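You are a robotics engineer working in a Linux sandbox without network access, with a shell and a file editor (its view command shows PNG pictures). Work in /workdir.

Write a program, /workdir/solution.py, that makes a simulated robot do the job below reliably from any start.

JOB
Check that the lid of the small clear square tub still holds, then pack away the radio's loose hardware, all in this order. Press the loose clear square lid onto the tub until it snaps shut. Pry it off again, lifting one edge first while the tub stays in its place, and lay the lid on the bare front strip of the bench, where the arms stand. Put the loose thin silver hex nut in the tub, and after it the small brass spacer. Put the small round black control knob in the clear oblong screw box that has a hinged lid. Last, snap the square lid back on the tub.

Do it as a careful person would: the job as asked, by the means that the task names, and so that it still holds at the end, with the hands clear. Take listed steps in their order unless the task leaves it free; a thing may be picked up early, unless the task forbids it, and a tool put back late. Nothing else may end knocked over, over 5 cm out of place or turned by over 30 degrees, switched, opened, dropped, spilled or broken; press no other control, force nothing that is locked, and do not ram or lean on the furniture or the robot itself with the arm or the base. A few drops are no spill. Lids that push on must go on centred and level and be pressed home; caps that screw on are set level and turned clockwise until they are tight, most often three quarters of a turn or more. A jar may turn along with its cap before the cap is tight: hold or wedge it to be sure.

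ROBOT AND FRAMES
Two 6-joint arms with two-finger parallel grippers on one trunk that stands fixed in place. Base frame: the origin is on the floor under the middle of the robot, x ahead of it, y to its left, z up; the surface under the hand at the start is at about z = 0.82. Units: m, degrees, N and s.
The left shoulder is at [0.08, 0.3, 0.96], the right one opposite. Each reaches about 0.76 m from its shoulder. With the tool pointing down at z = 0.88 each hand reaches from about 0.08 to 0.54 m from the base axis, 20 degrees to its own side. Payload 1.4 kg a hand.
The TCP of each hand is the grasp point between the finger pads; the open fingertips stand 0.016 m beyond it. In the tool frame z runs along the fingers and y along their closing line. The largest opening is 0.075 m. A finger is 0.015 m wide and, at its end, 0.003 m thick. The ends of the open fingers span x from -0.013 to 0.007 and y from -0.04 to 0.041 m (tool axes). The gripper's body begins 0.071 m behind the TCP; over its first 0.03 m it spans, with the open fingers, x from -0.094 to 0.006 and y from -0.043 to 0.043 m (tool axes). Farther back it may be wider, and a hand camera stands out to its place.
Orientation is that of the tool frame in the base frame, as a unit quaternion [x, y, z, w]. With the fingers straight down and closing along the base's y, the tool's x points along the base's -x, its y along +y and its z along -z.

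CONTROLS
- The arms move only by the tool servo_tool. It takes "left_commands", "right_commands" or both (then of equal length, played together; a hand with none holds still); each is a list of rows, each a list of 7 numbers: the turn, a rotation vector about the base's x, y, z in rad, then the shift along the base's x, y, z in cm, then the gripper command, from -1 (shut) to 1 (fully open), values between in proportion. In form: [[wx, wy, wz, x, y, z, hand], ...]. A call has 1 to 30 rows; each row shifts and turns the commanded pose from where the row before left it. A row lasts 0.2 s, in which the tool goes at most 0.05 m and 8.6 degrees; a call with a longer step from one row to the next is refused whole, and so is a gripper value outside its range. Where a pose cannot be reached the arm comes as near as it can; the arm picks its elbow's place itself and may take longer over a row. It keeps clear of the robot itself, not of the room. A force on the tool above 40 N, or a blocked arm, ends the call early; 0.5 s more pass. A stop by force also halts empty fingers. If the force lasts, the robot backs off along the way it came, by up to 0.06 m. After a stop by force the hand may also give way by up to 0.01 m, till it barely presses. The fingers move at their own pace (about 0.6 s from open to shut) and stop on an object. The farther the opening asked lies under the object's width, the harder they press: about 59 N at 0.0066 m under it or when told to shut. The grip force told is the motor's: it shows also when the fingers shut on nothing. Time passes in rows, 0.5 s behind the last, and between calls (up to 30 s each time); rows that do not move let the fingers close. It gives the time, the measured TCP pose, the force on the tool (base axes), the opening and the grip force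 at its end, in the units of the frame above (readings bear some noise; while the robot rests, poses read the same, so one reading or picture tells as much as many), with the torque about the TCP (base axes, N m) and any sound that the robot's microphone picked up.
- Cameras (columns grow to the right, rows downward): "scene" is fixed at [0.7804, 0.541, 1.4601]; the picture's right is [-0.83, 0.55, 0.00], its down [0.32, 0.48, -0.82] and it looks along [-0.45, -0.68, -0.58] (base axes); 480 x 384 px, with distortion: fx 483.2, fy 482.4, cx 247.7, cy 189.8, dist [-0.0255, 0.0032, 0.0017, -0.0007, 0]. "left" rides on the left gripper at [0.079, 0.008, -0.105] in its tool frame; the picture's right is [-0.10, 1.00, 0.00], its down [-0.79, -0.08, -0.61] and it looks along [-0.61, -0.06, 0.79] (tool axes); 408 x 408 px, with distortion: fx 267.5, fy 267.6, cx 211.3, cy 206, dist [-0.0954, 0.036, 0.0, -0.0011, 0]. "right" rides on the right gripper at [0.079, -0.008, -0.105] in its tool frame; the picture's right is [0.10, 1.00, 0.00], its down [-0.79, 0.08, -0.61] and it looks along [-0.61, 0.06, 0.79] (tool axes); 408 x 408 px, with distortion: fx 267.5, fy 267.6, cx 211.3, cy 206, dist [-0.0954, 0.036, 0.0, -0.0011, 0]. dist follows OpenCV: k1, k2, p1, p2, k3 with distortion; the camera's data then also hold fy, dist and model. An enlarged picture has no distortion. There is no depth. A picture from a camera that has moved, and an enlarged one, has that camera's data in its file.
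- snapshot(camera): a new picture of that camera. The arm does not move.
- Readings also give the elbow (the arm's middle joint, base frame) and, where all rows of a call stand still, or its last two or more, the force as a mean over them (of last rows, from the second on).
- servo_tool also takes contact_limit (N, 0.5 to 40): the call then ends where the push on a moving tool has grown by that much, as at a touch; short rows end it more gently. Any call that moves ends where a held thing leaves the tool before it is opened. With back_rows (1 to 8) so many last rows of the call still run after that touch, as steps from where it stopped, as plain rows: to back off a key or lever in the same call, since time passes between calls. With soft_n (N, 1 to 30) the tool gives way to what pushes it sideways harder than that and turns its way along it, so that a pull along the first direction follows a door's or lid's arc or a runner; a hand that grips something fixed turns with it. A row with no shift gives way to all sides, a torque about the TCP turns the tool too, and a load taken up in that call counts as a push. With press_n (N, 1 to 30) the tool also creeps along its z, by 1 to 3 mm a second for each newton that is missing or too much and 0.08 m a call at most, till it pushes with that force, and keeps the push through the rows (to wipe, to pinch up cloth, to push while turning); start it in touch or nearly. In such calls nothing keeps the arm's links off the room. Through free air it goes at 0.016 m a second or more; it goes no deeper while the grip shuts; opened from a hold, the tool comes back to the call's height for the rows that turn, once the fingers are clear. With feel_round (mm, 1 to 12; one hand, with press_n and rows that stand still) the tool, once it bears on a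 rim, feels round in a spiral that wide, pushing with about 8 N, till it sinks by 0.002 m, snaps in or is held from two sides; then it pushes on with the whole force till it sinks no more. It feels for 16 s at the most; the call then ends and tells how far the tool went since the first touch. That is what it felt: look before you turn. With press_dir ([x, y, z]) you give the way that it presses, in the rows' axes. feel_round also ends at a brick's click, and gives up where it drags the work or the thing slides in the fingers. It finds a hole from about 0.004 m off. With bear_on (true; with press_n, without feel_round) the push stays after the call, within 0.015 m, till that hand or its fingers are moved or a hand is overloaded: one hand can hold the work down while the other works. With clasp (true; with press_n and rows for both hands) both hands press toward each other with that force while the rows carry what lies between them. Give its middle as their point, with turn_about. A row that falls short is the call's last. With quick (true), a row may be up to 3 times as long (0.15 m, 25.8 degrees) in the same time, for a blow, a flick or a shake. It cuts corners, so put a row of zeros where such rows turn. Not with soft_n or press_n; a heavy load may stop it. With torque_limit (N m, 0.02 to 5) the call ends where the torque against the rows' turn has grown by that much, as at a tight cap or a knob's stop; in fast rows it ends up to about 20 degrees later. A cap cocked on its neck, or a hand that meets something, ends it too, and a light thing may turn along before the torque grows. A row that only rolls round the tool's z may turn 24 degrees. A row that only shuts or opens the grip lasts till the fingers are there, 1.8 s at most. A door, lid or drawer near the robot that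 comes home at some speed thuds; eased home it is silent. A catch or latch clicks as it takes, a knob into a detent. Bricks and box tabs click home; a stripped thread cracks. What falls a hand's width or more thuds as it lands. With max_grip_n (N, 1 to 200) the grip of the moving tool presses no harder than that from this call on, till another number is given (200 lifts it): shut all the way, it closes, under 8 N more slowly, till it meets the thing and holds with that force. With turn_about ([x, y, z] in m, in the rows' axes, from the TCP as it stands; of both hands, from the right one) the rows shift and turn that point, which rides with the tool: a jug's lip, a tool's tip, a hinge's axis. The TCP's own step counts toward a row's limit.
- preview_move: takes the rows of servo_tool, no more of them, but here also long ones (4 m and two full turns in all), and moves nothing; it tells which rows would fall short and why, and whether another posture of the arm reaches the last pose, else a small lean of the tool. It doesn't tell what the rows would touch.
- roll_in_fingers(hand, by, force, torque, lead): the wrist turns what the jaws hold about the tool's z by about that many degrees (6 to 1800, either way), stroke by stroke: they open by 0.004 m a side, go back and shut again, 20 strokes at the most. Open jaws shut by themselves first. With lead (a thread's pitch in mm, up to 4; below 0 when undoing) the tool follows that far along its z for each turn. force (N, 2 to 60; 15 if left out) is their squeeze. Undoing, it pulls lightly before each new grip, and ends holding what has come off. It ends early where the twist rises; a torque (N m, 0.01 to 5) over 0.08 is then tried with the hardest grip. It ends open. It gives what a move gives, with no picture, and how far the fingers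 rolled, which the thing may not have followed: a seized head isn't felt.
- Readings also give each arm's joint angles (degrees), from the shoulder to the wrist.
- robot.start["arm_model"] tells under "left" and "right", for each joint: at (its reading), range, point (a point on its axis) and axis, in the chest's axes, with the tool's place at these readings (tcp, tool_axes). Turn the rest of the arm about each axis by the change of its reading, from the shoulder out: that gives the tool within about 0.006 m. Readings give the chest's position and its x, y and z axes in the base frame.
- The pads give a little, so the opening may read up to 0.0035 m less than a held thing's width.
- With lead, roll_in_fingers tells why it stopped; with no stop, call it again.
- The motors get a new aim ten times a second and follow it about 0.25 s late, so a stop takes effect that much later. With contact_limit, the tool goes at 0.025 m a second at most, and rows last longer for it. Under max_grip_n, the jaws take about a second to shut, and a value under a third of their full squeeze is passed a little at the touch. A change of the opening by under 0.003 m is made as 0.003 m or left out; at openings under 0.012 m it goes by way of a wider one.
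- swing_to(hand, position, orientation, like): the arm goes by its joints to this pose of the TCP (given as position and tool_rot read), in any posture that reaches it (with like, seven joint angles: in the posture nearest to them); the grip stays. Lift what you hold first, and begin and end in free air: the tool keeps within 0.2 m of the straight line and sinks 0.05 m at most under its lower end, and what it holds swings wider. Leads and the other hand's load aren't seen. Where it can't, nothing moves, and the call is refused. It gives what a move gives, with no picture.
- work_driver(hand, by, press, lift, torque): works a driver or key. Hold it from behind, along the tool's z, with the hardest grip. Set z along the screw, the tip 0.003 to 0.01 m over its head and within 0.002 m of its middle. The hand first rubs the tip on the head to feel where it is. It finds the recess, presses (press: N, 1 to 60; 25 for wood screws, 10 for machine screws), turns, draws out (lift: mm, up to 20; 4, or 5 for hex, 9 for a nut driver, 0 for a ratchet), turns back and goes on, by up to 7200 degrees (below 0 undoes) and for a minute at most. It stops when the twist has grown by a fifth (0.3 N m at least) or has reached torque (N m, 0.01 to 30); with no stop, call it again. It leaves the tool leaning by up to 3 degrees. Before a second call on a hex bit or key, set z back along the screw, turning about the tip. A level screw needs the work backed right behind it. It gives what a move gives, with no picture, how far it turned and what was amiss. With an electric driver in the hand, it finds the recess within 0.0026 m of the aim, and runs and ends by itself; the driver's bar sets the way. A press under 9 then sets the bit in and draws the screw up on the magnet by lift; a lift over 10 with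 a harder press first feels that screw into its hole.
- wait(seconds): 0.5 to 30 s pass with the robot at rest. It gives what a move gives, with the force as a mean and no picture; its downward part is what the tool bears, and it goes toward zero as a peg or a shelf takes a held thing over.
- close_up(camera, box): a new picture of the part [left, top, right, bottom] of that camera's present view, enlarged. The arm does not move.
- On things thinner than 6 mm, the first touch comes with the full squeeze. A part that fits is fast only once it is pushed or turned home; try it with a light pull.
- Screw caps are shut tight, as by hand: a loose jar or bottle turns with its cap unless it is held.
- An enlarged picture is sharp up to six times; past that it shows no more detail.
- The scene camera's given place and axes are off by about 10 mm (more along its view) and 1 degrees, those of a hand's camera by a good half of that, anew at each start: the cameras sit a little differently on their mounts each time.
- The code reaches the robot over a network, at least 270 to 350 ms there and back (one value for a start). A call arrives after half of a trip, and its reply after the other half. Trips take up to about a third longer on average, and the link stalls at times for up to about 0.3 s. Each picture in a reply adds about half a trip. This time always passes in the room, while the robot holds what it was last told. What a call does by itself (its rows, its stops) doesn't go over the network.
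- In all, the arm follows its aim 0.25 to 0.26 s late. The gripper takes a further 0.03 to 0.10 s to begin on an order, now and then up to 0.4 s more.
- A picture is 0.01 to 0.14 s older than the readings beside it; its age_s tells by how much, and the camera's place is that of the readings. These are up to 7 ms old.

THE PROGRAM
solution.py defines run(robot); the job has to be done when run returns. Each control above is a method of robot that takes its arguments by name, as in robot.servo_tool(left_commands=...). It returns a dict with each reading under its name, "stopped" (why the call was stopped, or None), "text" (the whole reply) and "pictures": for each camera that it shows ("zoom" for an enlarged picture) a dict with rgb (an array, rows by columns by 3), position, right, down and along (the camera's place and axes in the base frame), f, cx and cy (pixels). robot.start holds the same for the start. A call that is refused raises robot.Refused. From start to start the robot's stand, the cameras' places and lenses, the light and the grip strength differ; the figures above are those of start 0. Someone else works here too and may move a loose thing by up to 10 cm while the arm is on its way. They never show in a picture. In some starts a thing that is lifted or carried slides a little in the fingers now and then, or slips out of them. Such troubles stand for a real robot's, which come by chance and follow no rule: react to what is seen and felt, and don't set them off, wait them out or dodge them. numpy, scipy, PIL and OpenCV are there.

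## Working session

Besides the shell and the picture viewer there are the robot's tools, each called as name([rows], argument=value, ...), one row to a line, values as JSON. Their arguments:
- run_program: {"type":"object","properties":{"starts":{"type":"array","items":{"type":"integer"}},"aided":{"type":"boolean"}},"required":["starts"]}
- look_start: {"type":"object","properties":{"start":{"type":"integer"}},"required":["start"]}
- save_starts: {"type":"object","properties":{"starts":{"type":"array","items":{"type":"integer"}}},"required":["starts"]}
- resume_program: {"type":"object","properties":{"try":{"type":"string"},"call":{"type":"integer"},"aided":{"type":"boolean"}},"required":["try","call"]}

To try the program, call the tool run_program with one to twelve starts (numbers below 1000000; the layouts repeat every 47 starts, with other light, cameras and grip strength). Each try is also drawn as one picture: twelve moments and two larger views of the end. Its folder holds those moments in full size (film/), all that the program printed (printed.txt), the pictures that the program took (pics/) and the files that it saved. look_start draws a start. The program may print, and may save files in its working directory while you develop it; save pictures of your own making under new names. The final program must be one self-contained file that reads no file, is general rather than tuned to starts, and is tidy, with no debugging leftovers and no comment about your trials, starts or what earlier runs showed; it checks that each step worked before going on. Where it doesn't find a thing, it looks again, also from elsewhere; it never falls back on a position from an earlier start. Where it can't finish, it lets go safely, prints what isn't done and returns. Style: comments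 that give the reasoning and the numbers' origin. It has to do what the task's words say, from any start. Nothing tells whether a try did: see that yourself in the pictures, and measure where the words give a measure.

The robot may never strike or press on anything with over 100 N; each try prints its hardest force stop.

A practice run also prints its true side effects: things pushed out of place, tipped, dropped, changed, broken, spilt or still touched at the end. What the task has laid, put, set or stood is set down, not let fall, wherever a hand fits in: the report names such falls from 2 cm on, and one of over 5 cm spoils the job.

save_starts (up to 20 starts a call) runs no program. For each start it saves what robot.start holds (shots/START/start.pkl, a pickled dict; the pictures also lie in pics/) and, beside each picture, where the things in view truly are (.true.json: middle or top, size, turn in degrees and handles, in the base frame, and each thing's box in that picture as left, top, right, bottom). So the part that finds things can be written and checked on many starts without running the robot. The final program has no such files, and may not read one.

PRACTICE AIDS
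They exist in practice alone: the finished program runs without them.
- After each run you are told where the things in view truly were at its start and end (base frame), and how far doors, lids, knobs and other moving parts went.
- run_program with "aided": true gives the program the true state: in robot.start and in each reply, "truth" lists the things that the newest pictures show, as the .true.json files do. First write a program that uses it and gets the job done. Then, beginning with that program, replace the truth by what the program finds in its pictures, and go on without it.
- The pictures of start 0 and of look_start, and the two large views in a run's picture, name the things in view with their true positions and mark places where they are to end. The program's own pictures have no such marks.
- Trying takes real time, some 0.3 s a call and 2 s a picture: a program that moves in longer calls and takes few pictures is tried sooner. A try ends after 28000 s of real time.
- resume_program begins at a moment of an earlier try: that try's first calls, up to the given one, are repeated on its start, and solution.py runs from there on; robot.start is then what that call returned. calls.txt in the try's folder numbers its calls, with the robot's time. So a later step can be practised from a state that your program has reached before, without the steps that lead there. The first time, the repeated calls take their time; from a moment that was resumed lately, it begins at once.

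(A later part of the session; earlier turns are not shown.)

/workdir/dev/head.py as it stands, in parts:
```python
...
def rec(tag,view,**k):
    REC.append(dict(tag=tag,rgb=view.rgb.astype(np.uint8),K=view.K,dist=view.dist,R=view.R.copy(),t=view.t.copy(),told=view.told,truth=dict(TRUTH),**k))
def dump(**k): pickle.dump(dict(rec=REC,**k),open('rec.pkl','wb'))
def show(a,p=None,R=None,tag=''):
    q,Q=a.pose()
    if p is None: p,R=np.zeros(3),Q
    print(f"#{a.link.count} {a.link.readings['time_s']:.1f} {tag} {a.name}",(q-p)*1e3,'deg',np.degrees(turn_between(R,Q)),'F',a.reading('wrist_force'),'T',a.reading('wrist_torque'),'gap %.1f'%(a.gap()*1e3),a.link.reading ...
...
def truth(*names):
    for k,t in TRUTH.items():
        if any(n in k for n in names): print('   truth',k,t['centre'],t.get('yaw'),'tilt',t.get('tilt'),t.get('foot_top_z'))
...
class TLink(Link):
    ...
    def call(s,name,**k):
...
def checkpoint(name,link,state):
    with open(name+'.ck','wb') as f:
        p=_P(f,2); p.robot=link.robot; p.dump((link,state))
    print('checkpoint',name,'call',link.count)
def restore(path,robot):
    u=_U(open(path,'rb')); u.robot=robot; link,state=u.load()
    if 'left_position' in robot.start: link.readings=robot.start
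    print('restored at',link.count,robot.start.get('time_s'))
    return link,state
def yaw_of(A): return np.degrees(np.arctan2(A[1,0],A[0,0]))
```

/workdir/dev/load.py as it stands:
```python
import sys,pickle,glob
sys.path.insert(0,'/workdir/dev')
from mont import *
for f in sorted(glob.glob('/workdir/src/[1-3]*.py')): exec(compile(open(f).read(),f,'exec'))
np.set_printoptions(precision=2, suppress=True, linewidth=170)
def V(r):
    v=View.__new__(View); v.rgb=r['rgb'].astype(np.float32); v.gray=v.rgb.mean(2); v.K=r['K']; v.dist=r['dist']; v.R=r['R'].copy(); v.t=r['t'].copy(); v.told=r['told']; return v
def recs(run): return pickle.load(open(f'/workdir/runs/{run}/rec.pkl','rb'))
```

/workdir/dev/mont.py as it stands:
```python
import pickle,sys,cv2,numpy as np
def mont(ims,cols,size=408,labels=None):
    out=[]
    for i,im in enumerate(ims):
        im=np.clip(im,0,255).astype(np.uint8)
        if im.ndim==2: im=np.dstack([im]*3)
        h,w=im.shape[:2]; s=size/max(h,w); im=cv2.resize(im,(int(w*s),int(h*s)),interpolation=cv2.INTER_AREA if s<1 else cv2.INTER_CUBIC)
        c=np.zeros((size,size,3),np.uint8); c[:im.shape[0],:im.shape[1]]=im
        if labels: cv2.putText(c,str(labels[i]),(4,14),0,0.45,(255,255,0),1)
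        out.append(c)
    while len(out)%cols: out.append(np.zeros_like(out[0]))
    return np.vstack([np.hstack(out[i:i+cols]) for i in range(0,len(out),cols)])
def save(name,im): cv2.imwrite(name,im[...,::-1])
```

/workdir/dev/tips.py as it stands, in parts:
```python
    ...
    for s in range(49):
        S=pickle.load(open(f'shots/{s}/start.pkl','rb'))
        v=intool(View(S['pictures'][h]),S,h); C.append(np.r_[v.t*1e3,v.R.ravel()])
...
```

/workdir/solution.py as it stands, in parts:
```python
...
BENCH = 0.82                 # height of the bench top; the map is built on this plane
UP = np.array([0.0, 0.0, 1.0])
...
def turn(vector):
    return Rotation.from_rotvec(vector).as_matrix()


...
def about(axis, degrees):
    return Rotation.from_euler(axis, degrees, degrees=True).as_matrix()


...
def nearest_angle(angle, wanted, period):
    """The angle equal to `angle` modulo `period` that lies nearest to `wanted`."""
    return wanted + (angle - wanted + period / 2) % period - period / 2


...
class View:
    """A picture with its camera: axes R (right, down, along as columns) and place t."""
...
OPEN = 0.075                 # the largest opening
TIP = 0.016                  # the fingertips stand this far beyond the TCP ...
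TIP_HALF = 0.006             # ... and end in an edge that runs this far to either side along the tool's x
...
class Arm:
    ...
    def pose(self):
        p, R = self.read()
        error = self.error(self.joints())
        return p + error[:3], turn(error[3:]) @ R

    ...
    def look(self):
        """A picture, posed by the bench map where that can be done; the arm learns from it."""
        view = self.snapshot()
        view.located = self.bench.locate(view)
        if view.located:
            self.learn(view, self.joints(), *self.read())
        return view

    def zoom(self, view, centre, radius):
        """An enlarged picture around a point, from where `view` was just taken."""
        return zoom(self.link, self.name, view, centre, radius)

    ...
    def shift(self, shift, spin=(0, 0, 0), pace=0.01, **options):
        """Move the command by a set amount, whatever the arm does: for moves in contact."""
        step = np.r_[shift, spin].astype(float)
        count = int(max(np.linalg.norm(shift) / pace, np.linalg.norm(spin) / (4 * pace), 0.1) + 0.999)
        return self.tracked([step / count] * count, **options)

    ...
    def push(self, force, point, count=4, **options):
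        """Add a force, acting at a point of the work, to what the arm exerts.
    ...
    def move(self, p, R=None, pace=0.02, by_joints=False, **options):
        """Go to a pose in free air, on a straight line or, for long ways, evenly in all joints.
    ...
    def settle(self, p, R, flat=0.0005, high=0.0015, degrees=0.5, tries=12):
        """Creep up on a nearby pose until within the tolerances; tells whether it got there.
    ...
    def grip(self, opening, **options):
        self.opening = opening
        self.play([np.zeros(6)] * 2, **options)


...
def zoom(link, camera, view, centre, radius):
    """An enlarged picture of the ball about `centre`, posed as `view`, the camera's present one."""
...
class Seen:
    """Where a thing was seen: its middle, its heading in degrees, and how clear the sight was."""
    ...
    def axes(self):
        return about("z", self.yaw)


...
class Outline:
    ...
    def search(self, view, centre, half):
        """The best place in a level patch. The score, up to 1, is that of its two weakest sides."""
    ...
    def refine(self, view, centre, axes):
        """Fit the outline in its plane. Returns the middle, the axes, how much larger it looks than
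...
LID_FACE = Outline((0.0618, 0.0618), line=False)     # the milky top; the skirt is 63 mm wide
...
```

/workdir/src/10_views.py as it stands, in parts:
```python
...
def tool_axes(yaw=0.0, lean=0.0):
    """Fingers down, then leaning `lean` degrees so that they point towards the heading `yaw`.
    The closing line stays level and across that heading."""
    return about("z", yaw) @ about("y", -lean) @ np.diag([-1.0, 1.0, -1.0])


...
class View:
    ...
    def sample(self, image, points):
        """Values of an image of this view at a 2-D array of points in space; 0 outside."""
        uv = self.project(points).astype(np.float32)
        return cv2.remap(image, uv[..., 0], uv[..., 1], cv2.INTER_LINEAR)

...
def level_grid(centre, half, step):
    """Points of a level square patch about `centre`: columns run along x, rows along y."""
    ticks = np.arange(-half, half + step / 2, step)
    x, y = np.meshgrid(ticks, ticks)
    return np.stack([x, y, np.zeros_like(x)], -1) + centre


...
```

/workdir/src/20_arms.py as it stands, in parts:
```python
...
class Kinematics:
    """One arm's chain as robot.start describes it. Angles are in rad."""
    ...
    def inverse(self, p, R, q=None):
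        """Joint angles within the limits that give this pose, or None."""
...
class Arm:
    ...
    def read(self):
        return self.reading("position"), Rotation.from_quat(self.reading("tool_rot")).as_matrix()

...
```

View /workdir/runs/014_start24/film.png

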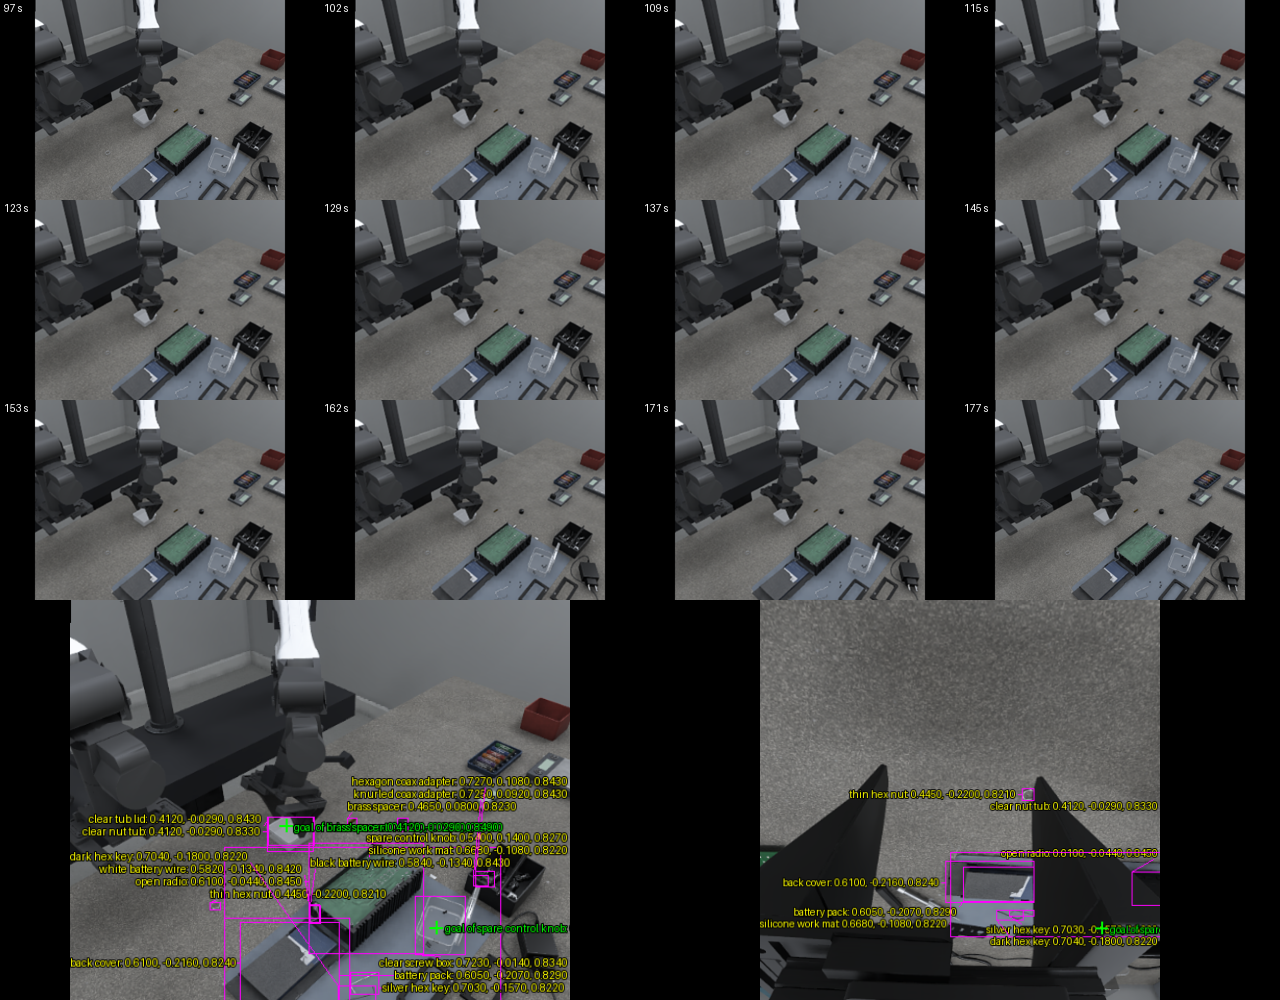

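```bash
cd /workdir && cat > dev/t4.py <<'E'
def run(robot):
  try: run2(robot)
  finally: dump()
def run2(robot):
    link,(arms,tub,lid,held)=restore('/workdir/runs/014_start24/e.ck',robot); link.heard=''
    L,Rr=arms
    def tr(): link.call('snapshot',camera='left'); truth('tub')
    L.grip(0.0,max_grip_n=200)
    p,R=L.pose(); R=about('z',0)@held[1].T
    L.move(p+[0,0,.015],R); show(L,p,R,'lift'); tr()
    L.move(p+[0,0,-.002],R); L.shift([0,0,-.003]); show(L,p,R,'down'); tr()
    hp,hR=L.pose(); c=hp+hR@held[0]
    L.push([0,0,-25],c+[.025,0,0]); show(L,p,R,'press'); tr()
    for i in range(6):
        hinge=c+[.031,0,0]; spin=np.array([0,np.radians(4),0]); q=L.pose()[0]
        L.shift(turn(spin)@(q-hinge)+hinge-q,spin); show(L,p,R,'roll'); tr()
E
cat src/[123]*.py dev/head.py dev/t4.py > solution.py
```

```text
(no output)
```

resume_program(try="014_start24", call=64, aided=true)

```text
start 24: the program ran to its end; ended at 99 s after 20 calls; force stops 0; side effects: nut tub was pushed out of place; tub lid is still touched; picture: runs/015_start24/film.png
truly, at the start (base frame, m): clear nut tub middle [0.42, -0.04, 0.832], turned -90.0 degrees; thin hex nut middle [0.445, -0.22, 0.821], turned -90.0 degrees; brass spacer middle [0.465, 0.08, 0.823], turned -90.0 degrees; spare control knob middle [0.54, 0.14, 0.827], turned -90.0 degrees; clear screw box middle [0.723, -0.014, 0.834], turned -72.0 degrees; tester's sliding jaw middle [0.584, 0.286, 0.842], slid to -0.0 (shut 0.0, open 0.006); black AA cell middle [0.555, 0.41, 0.829], turned 2.0 degrees; cell tester middle [0.599, 0.32, 0.833], turned -90.0 degrees; purple AA cell middle [0.555, 0.43, 0.829], turned 0.0 degrees; orange AA cell middle [0.555, 0.45, 0.829], turned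 -2.0 degrees; blue cell tray middle [0.555, 0.46, 0.827], turned -90.0 degrees; clear tub lid middle [0.35, 0.08, 0.822], turned -90.0 degrees; red AA cell middle [0.555, 0.47, 0.829], turned 2.0 degrees; battery pack middle [0.605, -0.207, 0.829], turned -89.0 degrees; back cover middle [0.61, -0.216, 0.824], turned -89.0 degrees; blue AA cell middle [0.555, 0.49, 0.829], turned 0.0 degrees
truly, at the end (base frame, m): clear nut tub middle [0.368, -0.023, 0.832], turned -86.0 degrees; thin hex nut middle [0.445, -0.22, 0.821], turned -90.0 degrees; brass spacer middle [0.465, 0.08, 0.823], turned -90.0 degrees; spare control knob middle [0.54, 0.14, 0.827], turned -90.0 degrees; clear screw box middle [0.723, -0.014, 0.834], turned -72.0 degrees; clear tub lid middle [0.374, -0.017, 0.854], turned -90.0 degrees; open radio middle [0.61, -0.044, 0.845], turned -90.0 degrees; white battery wire middle [0.582, -0.134, 0.842]; black battery wire middle [0.584, -0.134, 0.843]; battery pack middle [0.605, -0.207, 0.829], turned -89.0 degrees; back cover middle [0.61, -0.216, 0.824], turned -89.0 degrees; silicone work mat middle [0.668, -0.108, 0.822], turned -87.0 degrees; precision screwdriver middle [0.685, -0.316, 0.825], turned -131.0 degrees; small hex driver middle [0.693, -0.372, 0.826], turned -154.0 degrees; silver hex key middle [0.703, -0.157, 0.822], turned 71.0 degrees; green filter board middle [0.6, -0.53, 0.826], turned -82.0 degrees
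truly, parts that move: tester's sliding jaw slides from 0 (shut) to 6 (open) mm: -0 at the start, -0 to -0 on the way, -0 at the end
restored at 145 79.6
#147 82.0 lift left [-3.77  3.65 10.57] deg [0.92 0.82 0.16] F [-0.6 -0.6 -3.5] T [-0.05 -0.07  0.04] gap 62.1 
   truth clear nut tub [0.42, -0.04, 0.832] -90.0 tilt 0 [0.82, 0.844]
   truth clear tub lid [0.418, -0.036, 0.861] -91.0 tilt 2 [0.857, 0.865]
#150 84.8 down left [-1.    0.71 -1.39] deg [ 0.25 -0.1  -0.28] F [0.2 0.  1.1] T [-0.01  0.06  0.06] gap 62.1 
   truth clear nut tub [0.42, -0.04, 0.832] -90.0 tilt 0 [0.82, 0.844]
   truth clear tub lid [0.421, -0.039, 0.85] -91.0 tilt 0 [0.847, 0.853]
#152 86.9 press left [ -6.92   5.16 -15.05] deg [ 1.04  2.02 -0.2 ] F [ 1.4 -2.6 25. ] T [-0.25 -0.41  0.  ] gap 62.1 
   truth clear nut tub [0.42, -0.04, 0.831] -90.0 tilt 1 [0.819, 0.844]
   truth clear tub lid [0.42, -0.037, 0.844] -91.0 tilt 4 [0.839, 0.849]
#154 88.8 roll left [ -6.93   5.24 -14.42] deg [ 0.75  5.58 -0.55] F [ 0.4  1.3 19. ] T [-0.23 -0.59  0.12] gap 62.1 
   truth clear nut tub [0.419, -0.039, 0.832] -91.0 tilt 1 [0.819, 0.844]
   truth clear tub lid [0.419, -0.036, 0.845] -91.0 tilt 5 [0.839, 0.851]
#156 90.7 roll left [ -7.39   5.65 -12.92] deg [ 0.93  9.28 -1.71] F [ 1.6 -1.9 21.4] T [-0.07 -0.69  0.02] gap 62.1 
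   truth clear nut tub [0.417, -0.038, 0.832] -92.0 tilt 1 [0.819, 0.844]
   truth clear tub lid [0.417, -0.035, 0.846] -92.0 tilt 7 [0.838, 0.854]
#158 92.5 roll left [ -7.86   7.47 -11.58] deg [ 0.92 12.71 -2.65] F [-1.2 -1.4 22.5] T [ 0.1  -0.76  0.03] gap 62.1 
   truth clear nut tub [0.415, -0.036, 0.832] -93.0 tilt 1 [0.819, 0.844]
   truth clear tub lid [0.416, -0.033, 0.848] -93.0 tilt 10 [0.838, 0.857]
#160 94.3 roll left [-9.26  8.05 -9.48] deg [ 0.28 16.4  -3.63] F [-0.6 -1.4 22.3] T [ 0.02 -0.8  -0.02] gap 62.1 
   truth clear nut tub [0.41, -0.034, 0.832] -94.0 tilt 0 [0.82, 0.844]
   truth clear tub lid [0.411, -0.03, 0.85] -94.0 tilt 15 [0.838, 0.862]
#162 96.2 roll left [-18.41  11.31  -7.15] deg [ 0.15 21.86 -3.53] F [ 0.7  0.4 23.4] T [-0.04 -0.79 -0.06] gap 62.1 
   truth clear nut tub [0.395, -0.03, 0.832] -92.0 tilt 1 [0.819, 0.844]
   truth clear tub lid [0.398, -0.026, 0.852] -93.0 tilt 20 [0.837, 0.867]
#164 98.2 roll left [-38.    18.21  -5.57] deg [ 0.29 28.31 -2.74] F [ 6.4 -1.6 28.9] T [-0.31 -0.54  0.04] gap 62.1 
   truth clear nut tub [0.37, -0.024, 0.832] -87.0 tilt 1 [0.819, 0.844]
   truth clear tub lid [0.376, -0.018, 0.854] -91.0 tilt 27 [0.835, 0.873]
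```

```bash
cd /workdir && head -3 runs/014_start24/calls.txt; tail -3 runs/014_start24/calls.txt
```

```text
1 1.3 s servo_tool
2 1.7 s snapshot
3 2.2 s close_up
143 175.1 s servo_tool
144 175.5 s snapshot
145 176.4 s close_up
```

resume_program(try="014_start24", call=145, aided=true)

```text
start 24: the program ran to its end; ended at 196 s after 20 calls; force stops 0; side effects: tub lid is still touched; picture: runs/016_start24/film.png
truly, at the start (base frame, m): clear nut tub middle [0.42, -0.04, 0.832], turned -90.0 degrees; thin hex nut middle [0.445, -0.22, 0.821], turned -90.0 degrees; brass spacer middle [0.465, 0.08, 0.823], turned -90.0 degrees; spare control knob middle [0.54, 0.14, 0.827], turned -90.0 degrees; clear screw box middle [0.723, -0.014, 0.834], turned -72.0 degrees; tester's sliding jaw middle [0.584, 0.286, 0.842], slid to -0.0 (shut 0.0, open 0.006); black AA cell middle [0.555, 0.41, 0.829], turned 2.0 degrees; cell tester middle [0.599, 0.32, 0.833], turned -90.0 degrees; purple AA cell middle [0.555, 0.43, 0.829], turned 0.0 degrees; orange AA cell middle [0.555, 0.45, 0.829], turned -2.0 degrees; blue cell tray middle [0.555, 0.46, 0.827], turned -90.0 degrees; clear tub lid middle [0.35, 0.08, 0.822], turned -90.0 degrees; red AA cell middle [0.555, 0.47, 0.829], turned 2.0 degrees; battery pack middle [0.605, -0.207, 0.829], turned -89.0 degrees; back cover middle [0.61, -0.216, 0.824], turned -89.0 degrees; blue AA cell middle [0.555, 0.49, 0.829], turned 0.0 degrees
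truly, at the end (base frame, m): clear nut tub middle [0.404, -0.02, 0.84], turned -96.0 degrees; thin hex nut middle [0.445, -0.22, 0.821], turned -90.0 degrees; brass spacer middle [0.465, 0.08, 0.823], turned -90.0 degrees; spare control knob middle [0.54, 0.14, 0.827], turned -90.0 degrees; clear screw box middle [0.723, -0.014, 0.834], turned -72.0 degrees; clear tub lid middle [0.408, -0.02, 0.85], turned -96.0 degrees; open radio middle [0.61, -0.044, 0.845], turned -90.0 degrees; white battery wire middle [0.582, -0.134, 0.842]; black battery wire middle [0.584, -0.134, 0.843]; silicone work mat middle [0.668, -0.108, 0.822], turned -87.0 degrees; battery pack middle [0.605, -0.207, 0.829], turned -89.0 degrees; back cover middle [0.61, -0.216, 0.824], turned -89.0 degrees; silver hex key middle [0.703, -0.157, 0.822], turned 71.0 degrees; knurled coax adapter middle [0.725, 0.092, 0.843], turned -1.0 degrees; hexagon coax adapter middle [0.727, 0.108, 0.843], turned -179.0 degrees; dark hex key middle [0.704, -0.18, 0.822], turned -122.0 degrees
truly, parts that move: tester's sliding jaw slides from 0 (shut) to 6 (open) mm: -0 at the start, -0 to -0 on the way, -0 at the end
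restored at 145 176.4
#147 179.0 lift left [-1.29  1.87 12.31] deg [0.15 0.54 0.08] F [ 5.9 -4.9 -0.6] T [0.02 0.   0.03] gap 62.1 
   truth clear nut tub [0.411, -0.028, 0.845] -91.0 tilt 2 [0.832, 0.858]
   truth clear tub lid [0.411, -0.028, 0.856] -91.0 tilt 2 [0.852, 0.859]
#150 181.7 down left [-3.79  2.36 -1.41] deg [ 0.47  0.3  -0.14] F [-0.8  0.2  5.8] T [0.24 0.22 0.  ] gap 62.1 
   truth clear nut tub [0.41, -0.026, 0.833] -91.0 tilt 2 [0.82, 0.846]
   truth clear tub lid [0.41, -0.026, 0.844] -91.0 tilt 2 [0.84, 0.847]
#152 183.9 press left [-10.03   5.21 -14.04] deg [1.58 2.48 0.26] F [-1.4  1.3 24.9] T [ 0.02  0.03 -0.17] gap 62.1 
   truth clear nut tub [0.409, -0.026, 0.831] -91.0 tilt 0 [0.819, 0.844]
   truth clear tub lid [0.409, -0.026, 0.842] -90.0 tilt 0 [0.84, 0.845]
#154 185.7 roll left [ -7.99   6.66 -13.25] deg [ 1.82  5.13 -0.5 ] F [-2.9  0.9 25.1] T [-0.08 -0.78  0.12] gap 62.1 
   truth clear nut tub [0.409, -0.025, 0.832] -92.0 tilt 2 [0.819, 0.845]
   truth clear tub lid [0.41, -0.025, 0.843] -91.0 tilt 2 [0.84, 0.847]
#156 187.5 roll left [ -5.47   6.92 -11.61] deg [ 1.6   8.45 -1.64] F [-1.7  0.3 24.1] T [ 0.02 -0.81  0.07] gap 62.1 
   truth clear nut tub [0.41, -0.025, 0.834] -93.0 tilt 5 [0.819, 0.849]
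   truth clear tub lid [0.411, -0.025, 0.845] -92.0 tilt 5 [0.839, 0.85]
#158 189.3 roll left [ -4.54   6.61 -10.16] deg [ 1.03 11.48 -2.55] F [-0.1  0.6 25. ] T [ 0.06 -0.92  0.04] gap 62.1 
   truth clear nut tub [0.41, -0.024, 0.835] -94.0 tilt 8 [0.819, 0.852]
   truth clear tub lid [0.412, -0.024, 0.846] -93.0 tilt 9 [0.839, 0.853]
#160 191.2 roll left [-3.61  7.   -8.61] deg [ 0.24 15.2  -3.37] F [-0.1 -0.4 24.3] T [ 0.03 -0.86  0.  ] gap 62.1 
   truth clear nut tub [0.409, -0.023, 0.837] -94.0 tilt 12 [0.819, 0.855]
   truth clear tub lid [0.411, -0.023, 0.848] -94.0 tilt 12 [0.839, 0.857]
#162 193.0 roll left [-2.74  7.91 -7.14] deg [-0.35 19.3  -4.37] F [-0.1  0.3 24. ] T [ 0.01 -0.96  0.03] gap 62.1 
   truth clear nut tub [0.407, -0.021, 0.839] -96.0 tilt 16 [0.819, 0.858]
   truth clear tub lid [0.41, -0.022, 0.849] -95.0 tilt 16 [0.838, 0.86]
#164 194.9 roll left [-4.08  8.42 -5.92] deg [-0.82 21.59 -4.55] F [ 3.3 -1.5 25.4] T [-0.08 -0.95 -0.02] gap 62.1 
   truth clear nut tub [0.405, -0.02, 0.84] -96.0 tilt 18 [0.819, 0.86]
   truth clear tub lid [0.408, -0.02, 0.85] -96.0 tilt 18 [0.838, 0.862]
```

```bash
cd /workdir && python3 - <<'E'
exec(open('/workdir/dev/load.py').read())
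d=recs('011_start24'); K={n:Kinematics(d['model'][n],np.array([0,0,.96])) for n in('left','right')}
def room(n,c,head,lean,roll,h):
    R=about('y',roll)@tool_axes(head,lean); u=about('z',head)[:,0]
    p=np.array([*c,.82+h])-u*0.021-R@[.006,0,.016]
    return min(K[n].room(p,R),K[n].room(p+[0,0,.05],R))
for side in (1,-1):
  print('lifted side',side,' (B=right room, A=left room at 0 and 25 deg)')
  for x in (.27,.32,.37,.42,.47,.52,.56):
    print(x,' '.join('%3d/%3d/%3d |'%(room('right',(x,y),90,45,10*side,.005),room('left',(x,y),-90,45,0,.02),room('left',(x,y),-90,45,-25*side,.03)) for y in (-.19,-.14,-.09,-.04,.01,.06,.11)))
for y in (-.14,-.04,.06):
  R=tool_axes(90,45); print(np.degrees(K['right'].inverse(np.array([.42,y-.03,.835]),R)))
E
```

```text
lifted side 1  (B=right room, A=left room at 0 and 25 deg)
0.27  26/ 67/ 62 |  37/ 62/ 49 |  37/ 51/ 38 |  39/ 43/ 28 |  44/ 36/ 20 |  51/ 31/ 13 |  55/ 29/ 10 |
0.32  26/ 64/ 68 |  36/ 61/ 55 |  42/ 58/ 45 |  44/ 53/ 35 |  47/ 46/ 27 |  49/ 42/ 22 |  52/ 41/ 18 |
0.37  23/ 58/ 75 |  32/ 58/ 63 |  40/ 56/ 53 |  43/ 53/ 44 |  45/ 50/ 37 |  47/ 47/ 32 |  50/ 44/ 29 |
0.42  18/ 40/ 69 |  26/ 55/ 72 |  33/ 53/ 62 |  39/ 51/ 54 |  44/ 48/ 47 |  46/ 46/ 43 |  46/ 41/ 40 |
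0.47  10/ -1/ 56 |  17/ 35/ 69 |  24/ 47/ 65 |  29/ 47/ 61 |  33/ 45/ 56 |  34/ 41/ 50 |  26/ 35/ 42 |
0.52  -1/ -1/ 37 |   4/ -1/ 54 |  10/ 18/ 62 |  14/ 34/ 58 |  11/ 34/ 53 |  -1/ 31/ 47 |  -1/ 26/ 40 |
0.56  -1/ -1/ -1 |  -1/ -1/ 37 |  -1/ -1/ 52 |  -1/ -1/ 56 |  -1/ 10/ 52 |  -1/ 17/ 46 |  -1/ 13/ 39 |
lifted side -1  (B=right room, A=left room at 0 and 25 deg)
0.27  22/ 67/ 46 |  19/ 62/ 44 |  19/ 51/ 42 |  23/ 43/ 40 |  30/ 36/ 38 |  38/ 31/ 35 |  48/ 29/ 25 |
0.32  26/ 64/ 44 |  29/ 61/ 42 |  30/ 58/ 40 |  33/ 53/ 39 |  39/ 46/ 36 |  47/ 42/ 28 |  56/ 41/ 19 |
0.37  26/ 58/ 18 |  40/ 58/ 34 |  42/ 56/ 34 |  44/ 53/ 31 |  50/ 50/ 26 |  57/ 47/ 20 |  64/ 44/ 12 |
0.42  26/ 40/ -1 |  38/ 55/ -1 |  47/ 53/ 18 |  51/ 51/ 18 |  54/ 48/ 14 |  58/ 46/  9 |  61/ 41/  3 |
0.47  27/ -1/ -1 |  37/ 35/ -1 |  46/ 47/ -1 |  49/ 47/ -1 |  53/ 45/ -1 |  56/ 41/ -1 |  59/ 35/ -1 |
0.52  27/ -1/ -1 |  36/ -1/ -1 |  44/ 18/ -1 |  48/ 34/ -1 |  51/ 34/ -1 |  54/ 31/ -1 |  42/ 26/ -1 |
0.56  27/ -1/ -1 |  35/ -1/ -1 |  41/ -1/ -1 |  45/ -1/ -1 |  44/ 10/ -1 |  33/ 17/ -1 |  11/ 13/ -1 |
[  6.91  27.51 109.14  36.48  45.42 -80.27]
[ 21.75  29.47 107.12  23.07  48.95 -60.56]
[ 34.09  36.83  96.12  17.77  54.16 -46.25]
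```

```bash
cd /workdir && cat > dev/t4.py <<'E'
def run(robot):
  try: run2(robot)
  finally: dump()
def run2(robot):
    link,(arms,tub,lid,held)=restore('/workdir/runs/014_start24/e.ck',robot); link.heard=''
    A,B=arms
    sc=View(link.call('snapshot',camera='scene')['pictures']['scene'])
    def tr(tag): rec(tag,zoom(link,'scene',sc,np.array([.41,-.03,.86]),0.08)); truth('tub')
    A.grip(OPEN); p,R=A.pose(); A.move(p+[0,0,.05],R)
    def see(a,c,yaw,tag):
        v=a.look(); z=a.zoom(v,c,0.05); rec(tag,v); rec(tag+'_zoom',z)
        S=LID_FACE.search(z,c,0.02); c,X,gr,sh=LID_FACE.refine(z,S.centre,S.axes()); print(tag,v.located,c*1e3,'%.2f gr %.2f sh %.2f sc %.2f'%(yaw_of(X),gr*100,sh,S.score)); truth('tub')
        return Seen(c,nearest_angle(yaw_of(X),0,90))
    top=see(A,np.array([.412,-.029,.8452]),0,'lid on')
    def poses(top):
        w,u=top.axes()[:,0],top.axes()[:,1]; foot=top.centre*[1,1,0]+[0,0,BENCH]
        RB=turn(np.cross(UP,w)*np.radians(12))@tool_axes(top.yaw+90,45)
        c1=foot+w*.030-u*.020+UP*.004; c2=foot-w*.0315+UP*.0245; n=RB[:,1]*np.sign(RB[:,1]@w)
        pB=c1-RB@[TIP_HALF,0,TIP]-n*((c1-c2)@n)/2
        RA=tool_axes(top.yaw-90,45); pA=foot+u*.021+UP*.0185-RA@[TIP_HALF,0,TIP]
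        return pA,RA,pB,RB,w,u,foot
    pA,RA,pB,RB,w,u,foot=poses(top)
    A.move(pA+u*.06+UP*.08,RA,by_joints=True)
    B.move(pB-u*.01+UP*.06,RB,by_joints=True,pace=.03); show(B,pB,RB,'B hover')
    top=see(B,top.centre,0,'B sees'); pA,RA,pB,RB,w,u,foot=poses(top)
    B.move(pB-RB[:,2]*.03,RB); show(B,pB,RB,'B near'); v=B.look(); rec('Bnear',v); show(B,pB,RB,f'{v.located}')
    B.move(pB,RB,pace=.008); print(B.settle(pB,RB,flat=.001,high=.001,degrees=1)); show(B,pB,RB,'B there'); tr('B there')
    B.grip(0.0,max_grip_n=30); show(B,pB,RB,'B shut'); tr('B shut')
    A.move(pA+u*.02+UP*.05,RA); show(A,pA,RA,'A hover'); top=see(A,top.centre,0,'A sees'); pA,RA,_,_,w,u,foot=poses(top)
    A.move(pA-RA[:,2]*.02,RA); A.move(pA,RA,pace=.008); print(A.settle(pA,RA,flat=.001,high=.001,degrees=1)); show(A,pA,RA,'A there'); tr('A there')
    A.grip(0.0,max_grip_n=200); show(A,pA,RA,'A shut'); tr('A shut')
    checkpoint('f',link,(arms,top,sc))
    B.push([0,0,-10],foot+w*.015-u*.01); show(B,pB,RB,'B down')
    hinge=foot-w*.030+UP*.024; spin=np.cross(w,UP)*np.radians(4)
    for i in range(7):
        q=A.pose()[0]; A.shift(turn(spin)@(q-hinge)+hinge-q,spin); show(A,pA,RA,'roll'); show(B,pB,RB); tr(f'roll{i}')
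    checkpoint('g',link,(arms,top,sc))
E
cat src/[123]*.py dev/head.py dev/t4.py > solution.py
cat > dev/see.py <<'E'
import sys,glob
sys.path.insert(0,'/workdir/dev')
from mont import *
run=sys.argv[1] if len(sys.argv)>1 and sys.argv[1]!='-' else sorted(glob.glob('/workdir/runs/*'))[-1].split('/')[-1]
pat=sys.argv[2].split(',') if len(sys.argv)>2 else ['']
R=[r for r in pickle.load(open(f'/workdir/runs/{run}/rec.pkl','rb'))['rec'] if any(p in r['tag'] for p in pat)]
cols=int(sys.argv[3]) if len(sys.argv)>3 else 5
save('/workdir/m0.png',mont([r['rgb'] for r in R],cols,1600//cols,[r['tag'] for r in R])); print(run,len(R))
E
```

```text
(no output)
```

resume_program(try="014_start24", call=145, aided=true)

```text
start 24: the program ran to its end; ended at 224 s after 42 calls; force stops 0; side effects: nut tub is still touched; tub lid is still touched; picture: runs/017_start24/film.png
truly, at the start (base frame, m): clear nut tub middle [0.42, -0.04, 0.832], turned -90.0 degrees; thin hex nut middle [0.445, -0.22, 0.821], turned -90.0 degrees; brass spacer middle [0.465, 0.08, 0.823], turned -90.0 degrees; spare control knob middle [0.54, 0.14, 0.827], turned -90.0 degrees; clear screw box middle [0.723, -0.014, 0.834], turned -72.0 degrees; tester's sliding jaw middle [0.584, 0.286, 0.842], slid to -0.0 (shut 0.0, open 0.006); black AA cell middle [0.555, 0.41, 0.829], turned 2.0 degrees; cell tester middle [0.599, 0.32, 0.833], turned -90.0 degrees; purple AA cell middle [0.555, 0.43, 0.829], turned 0.0 degrees; orange AA cell middle [0.555, 0.45, 0.829], turned -2.0 degrees; blue cell tray middle [0.555, 0.46, 0.827], turned -90.0 degrees; clear tub lid middle [0.35, 0.08, 0.822], turned -90.0 degrees; red AA cell middle [0.555, 0.47, 0.829], turned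 2.0 degrees; battery pack middle [0.605, -0.207, 0.829], turned -89.0 degrees; back cover middle [0.61, -0.216, 0.824], turned -89.0 degrees; blue AA cell middle [0.555, 0.49, 0.829], turned 0.0 degrees
truly, at the end (base frame, m): clear nut tub middle [0.418, -0.024, 0.835], turned -96.0 degrees; thin hex nut middle [0.445, -0.22, 0.821], turned -90.0 degrees; brass spacer middle [0.465, 0.08, 0.823], turned -90.0 degrees; spare control knob middle [0.54, 0.14, 0.827], turned -90.0 degrees; clear screw box middle [0.723, -0.014, 0.834], turned -72.0 degrees; clear tub lid middle [0.416, -0.024, 0.858], turned -91.0 degrees; white battery wire middle [0.582, -0.134, 0.842]; black battery wire middle [0.584, -0.134, 0.843]; open radio middle [0.61, -0.044, 0.845], turned -90.0 degrees; battery pack middle [0.605, -0.207, 0.829], turned -89.0 degrees; back cover middle [0.61, -0.216, 0.824], turned -89.0 degrees; silicone work mat middle [0.668, -0.108, 0.822], turned -87.0 degrees; silver hex key middle [0.703, -0.157, 0.822], turned 71.0 degrees; dark hex key middle [0.704, -0.18, 0.822], turned -122.0 degrees; knurled coax adapter middle [0.725, 0.092, 0.843], turned -1.0 degrees; tester's sliding jaw middle [0.584, 0.286, 0.842], slid to -0.0 (shut 0.0, open 0.006)
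truly, parts that move: tester's sliding jaw slides from 0 (shut) to 6 (open) mm: -0 at the start, -0 to -0 on the way, -0 at the end
  8.2] T [ 0.06 -0.8  -0.17] gap 62.3 
   truth clear nut tub [0.414, -0.026, 0.834] -93.0 tilt 4 [0.82, 0.848]
   truth clear tub lid [0.415, -0.026, 0.845] -92.0 tilt 4 [0.84, 0.849]
   key heard pop
   text: heard: pop
#176 213.5 roll left [-1.22  0.79 -1.16] deg [-0.2  -4.99  1.74] F [ 6.2 -4.3 -0.8] T [0.06 0.48 0.29] gap 62.1 
#176 213.5  right [ 1.77 -0.45 -2.9 ] deg [-0.78 -0.74  1.06] F [-3.4  1.8  7.2] T [ 0.12 -0.45 -0.06] gap 62.1 
   truth clear nut tub [0.414, -0.025, 0.833] -93.0 tilt 2 [0.82, 0.846]
   truth clear tub lid [0.415, -0.025, 0.845] -91.0 tilt 1 [0.843, 0.848]
#178 215.9 roll left [-0.69  2.08  2.01] deg [ -0.07 -10.2    1.32] F [ 5.5 -4.4 -2.1] T [0.2  0.25 0.26] gap 62.1 
#178 215.9  right [ 1.94  0.03 -2.71] deg [-0.92 -0.03  0.04] F [-2.1  2.   7.5] T [ 0.07 -0.31 -0.22] gap 60.6 
   truth clear nut tub [0.415, -0.024, 0.834] -94.0 tilt 3 [0.82, 0.847]
   truth clear tub lid [0.417, -0.024, 0.849] -92.0 tilt 5 [0.843, 0.854]
#180 218.1 roll left [-0.96  2.77  3.98] deg [ -0.02 -13.98   1.27] F [ 4.2 -3.4 -1.3] T [0.14 0.25 0.4 ] gap 62.1 
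#180 218.1  right [ 1.94 -0.07 -2.8 ] deg [-0.93  0.03 -0.11] F [-1.6  1.6  8.9] T [ 0.01 -0.37 -0.22] gap 60.3 
   truth clear nut tub [0.416, -0.024, 0.834] -95.0 tilt 4 [0.82, 0.848]
   truth clear tub lid [0.417, -0.024, 0.851] -92.0 tilt 9 [0.843, 0.859]
#182 219.9 roll left [-2.14  2.62  6.04] deg [ -0.29 -17.88   1.18] F [ 5.  -3.1 -1.2] T [0.1  0.21 0.4 ] gap 62.1 
#182 219.9  right [ 2.03  0.02 -2.71] deg [-1.03  0.24 -0.37] F [-1.3  1.7  7.9] T [ 0.02 -0.3  -0.3 ] gap 60.3 
   truth clear nut tub [0.416, -0.024, 0.834] -95.0 tilt 4 [0.82, 0.849]
   truth clear tub lid [0.416, -0.024, 0.853] -92.0 tilt 13 [0.843, 0.863]
#184 221.8 roll left [-2.98  2.71  7.98] deg [ -0.7  -21.46   1.3 ] F [ 3.9 -4.2 -0.8] T [0.09 0.29 0.44] gap 62.1 
#184 221.8  right [ 2.13 -0.08 -2.71] deg [-1.04  0.3  -0.52] F [-1.4  2.5  7.6] T [-0.01 -0.33 -0.35] gap 60.3 
   truth clear nut tub [0.417, -0.024, 0.834] -96.0 tilt 5 [0.82, 0.849]
   truth clear tub lid [0.416, -0.024, 0.855] -92.0 tilt 17 [0.844, 0.867]
#186 223.7 roll left [-4.04  2.69 10.05] deg [ -0.78 -25.61   1.17] F [ 4.  -3.6 -0.8] T [0.12 0.31 0.45] gap 62.1 
#186 223.7  right [ 2.44 -0.48 -2.91] deg [-1.05  0.3  -0.52] F [-2.9  1.8  7.9] T [-0.01 -0.34 -0.35] gap 60.3 
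   truth clear nut tub [0.418, -0.024, 0.835] -96.0 tilt 5 [0.819, 0.85]
   truth clear tub lid [0.416, -0.024, 0.858] -91.0 tilt 21 [0.844, 0.872]
checkpoint g call 187
```

```bash
cd /workdir && head -c 3600 $(ls -d runs/* | tail -1)/printed.txt | cut -c1-170; python3 dev/see.py
```

```text
restored at 145 176.4
   key time_s 178.6
   key chest position [-0.0001, -0.0, 0.9601]
   key chest axes [[1.0, 0.0, 0.0], [0.0, 1.0, 0.0], [0.0, 0.0, 1.0]]
lid on True [412.25 -27.88 845.2 ] -0.20 gr -0.39 sh 0.90 sc 1.00
   truth clear nut tub [0.412, -0.029, 0.832] -91.0 tilt 0 [0.82, 0.844]
   truth clear tub lid [0.412, -0.029, 0.843] -91.0 tilt 0 [0.841, 0.845]
#152 187.3 B hover right [  2.26 -11.13  59.49] deg [-0.47 -0.01  0.02] F [-5.8 -1.  -1.4] T [-0.06  0.05 -0.06] gap 75.1 
B sees True [411.98 -30.04 845.2 ] -0.21 gr -0.21 sh 0.70 sc 1.00
   truth clear nut tub [0.412, -0.029, 0.832] -91.0 tilt 0 [0.82, 0.844]
   truth clear tub lid [0.412, -0.029, 0.843] -91.0 tilt 0 [0.841, 0.845]
#155 190.3 B near right [  7.73 -19.58  19.92] deg [ 0.14 -0.32 -0.03] F [-0.4  0.5  2.8] T [-0.08  0.1  -0.03] gap 75.1 
#156 190.3 True right [  6.83 -17.52  20.12] deg [ 0.27 -0.31  0.28] F [-0.4  0.5  2.8] T [-0.08  0.1  -0.03] gap 75.1 
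True
#158 193.9 B there right [ 0.77 -0.25  0.52] deg [ 0.25  0.58 -0.08] F [-2.5 -1.  -1.2] T [ 0.01 -0.06 -0.01] gap 75.1 
   truth clear nut tub [0.412, -0.029, 0.832] -91.0 tilt 0 [0.82, 0.844]
   truth clear tub lid [0.412, -0.029, 0.843] -91.0 tilt 0 [0.841, 0.845]
#160 196.4 B shut right [ 1.37 -0.46  1.02] deg [ 0.24  0.65 -0.23] F [-1.7 -0.9 -1.2] T [-0.03  0.    0.02] gap 62.3 
   truth clear nut tub [0.415, -0.027, 0.835] -93.0 tilt 5 [0.82, 0.85]
   truth clear tub lid [0.416, -0.027, 0.846] -93.0 tilt 5 [0.841, 0.851]
#162 198.4 A hover left [-0.06 19.08 52.3 ] deg [-0.64 -0.2  -0.19] F [-6.2  3.7 -1.5] T [-0.1  -0.03 -0.05] gap 75.1 
A sees False [413.81 -27.72 845.2 ] -2.67 gr 0.22 sh 0.65 sc 0.88
   truth clear nut tub [0.415, -0.027, 0.835] -93.0 tilt 5 [0.82, 0.85]
   truth clear tub lid [0.416, -0.027, 0.846] -93.0 tilt 5 [0.841, 0.851]
True
#169 205.8 A there left [ 0.89 -0.39 -0.43] deg [-0.14  0.14  0.22] F [ 0.9  0.2 -2.3] T [ 0.04 -0.02  0.01] gap 75.1 
   truth clear nut tub [0.415, -0.027, 0.835] -93.0 tilt 5 [0.82, 0.85]
   truth clear tub lid [0.416, -0.027, 0.846] -93.0 tilt 5 [0.841, 0.851]
#171 207.8 A shut left [ 1.49 -0.49 -0.35] deg [-0.19  0.04  0.18] F [ 0.1 -0.4  0.7] T [-0.02 -0.02 -0.07] gap 62.1 
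   truth clear nut tub [0.415, -0.027, 0.835] -93.0 tilt 5 [0.821, 0.85]
   truth clear tub lid [0.416, -0.027, 0.846] -93.0 tilt 5 [0.841, 0.852]
checkpoint f call 172
#173 210.3 B down right [ 1.33 -1.75 -1.  ] deg [-0.32  0.74 -0.39] F [-1.5  0.2  7.1] T [ 0.21 -0.16 -0.08] gap 62.3 
#174 211.6 roll left [-0.83 -0.67 -1.48] deg [-0.47 -1.46  0.99] F [10.8 -6.6 -0.2] T [0.16 0.73 0.12] gap 62.1 
#174 211.6  right [ 1.37 -1.6  -1.87] deg [-0.63  0.02  0.49] F [-3.6 -0.4  8.2] T [ 0.06 -0.8  -0.17] gap 62.3 
   truth clear nut tub [0.414, -0.026, 0.834] -93.0 tilt 4 [0.82, 0.848]
   truth clear tub lid [0.415, -0.026, 0.845] -92.0 tilt 4 [0.84, 0.849]
   key heard pop
   text: heard: pop
#176 213.5 roll left [-1.22  0.79 -1.16] deg [-0.2  -4.99  1.74] F [ 6.2 -4.3 -0.8] T [0.06 0.48 0.29] gap 62.1 
#176 213.5  right [ 1.77 -0.45 -2.9 ] deg [-0.78 -0.74  1.06] F [-3.4  1.8  7.2] T [ 0.12 -0.45 -0.06] gap 62.1 
   truth clear nut tub [0.414, -0.025, 0.833] -93.0 tilt 2 [0.82, 0.846]
   truth clear tub lid [0.415, -0.025, 0.845] -91.0 tilt 1 [0.843, 0.848]
#178 215.9 roll left [-0.69  2.08  2.01] deg [ -0.07 -10.2    1.32] F [ 5.5 -4.4 -2.1] T [0.2  0.25 0.26] gap 62.1 
#178 215.9  right [ 1.94  0.03 -2.71] deg [-0.92 -0.03  0.04] F [-2.1  2.   7.5] T [ 0.07 -0.31 -0.22] gap 60.6 
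   truth clear nut tub [0.415, -0.024, 0.834] -94.0 tilt 3 [0.82, 0.847]
   truth clear tub lid 
017_start24 18
```

View /workdir/m0.png

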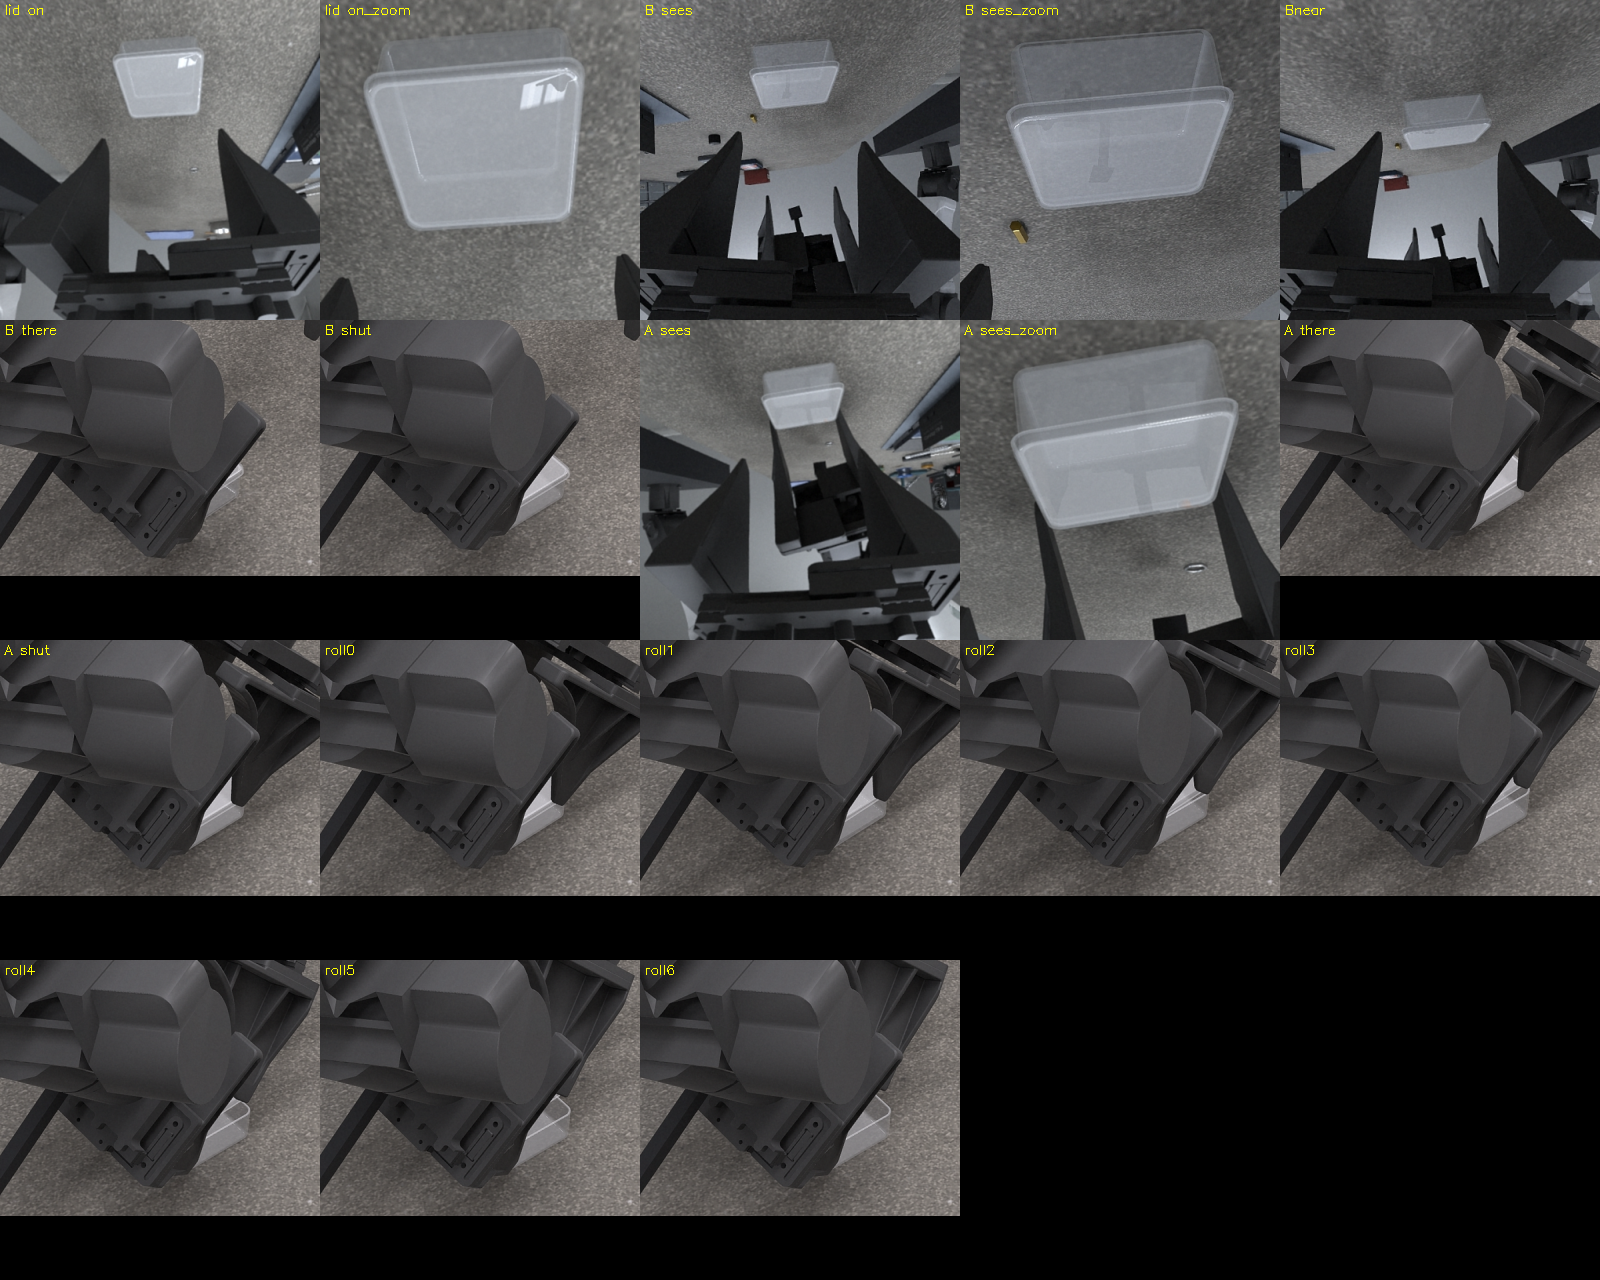

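```bash
cd /workdir && python3 - <<'E'
exec(open('/workdir/dev/load.py').read())
ims=[];L=[]
for s in (0,1,2,3,4,16):
    st=pickle.load(open(f'shots/{s}/start.pkl','rb')); v=View(st['pictures']['scene'])
    g=level_grid(np.array([.45,0,.82]),.45,.0017); im=v.sample(v.rgb,g).copy()
    for x in np.arange(0.1,.9,.1): cv2.line(im,(int(x/.0017),0),(int(x/.0017),530),(255,255,0),1); cv2.putText(im,'%.1f'%x,(int(x/.0017),30),0,.4,(255,255,0))
    ims.append(im);L.append(s)
save('m0.png',mont(ims,3,530,L))
E
python3 -c "
import json,glob
print(open('/workdir/shots/4/pics/000_scene.true.json').read()[:300]); print(glob.glob('/workdir/start0/pics/*'))"
```

```text
{"time_s": 0.0, "things": [{"name": "clear nut tub", "centre": [0.42, -0.04, 0.832], "size": [0.06, 0.06, 0.024], "yaw": -90.0, "tilt": 0, "foot_top_z": [0.82, 0.844], "box": [187, 206, 232, 242]}, {"name": "thin hex nut", "centre": [0.445, -0.22, 0.821], "size": [0.016, 0.014, 0.002], "yaw": -90.0,
['/workdir/start0/pics/000_scene.png', '/workdir/start0/pics/000_left.json', '/workdir/start0/pics/000_left.png', '/workdir/start0/pics/000_scene.json', '/workdir/start0/pics/000_right.png', '/workdir/start0/pics/000_right.json']
```

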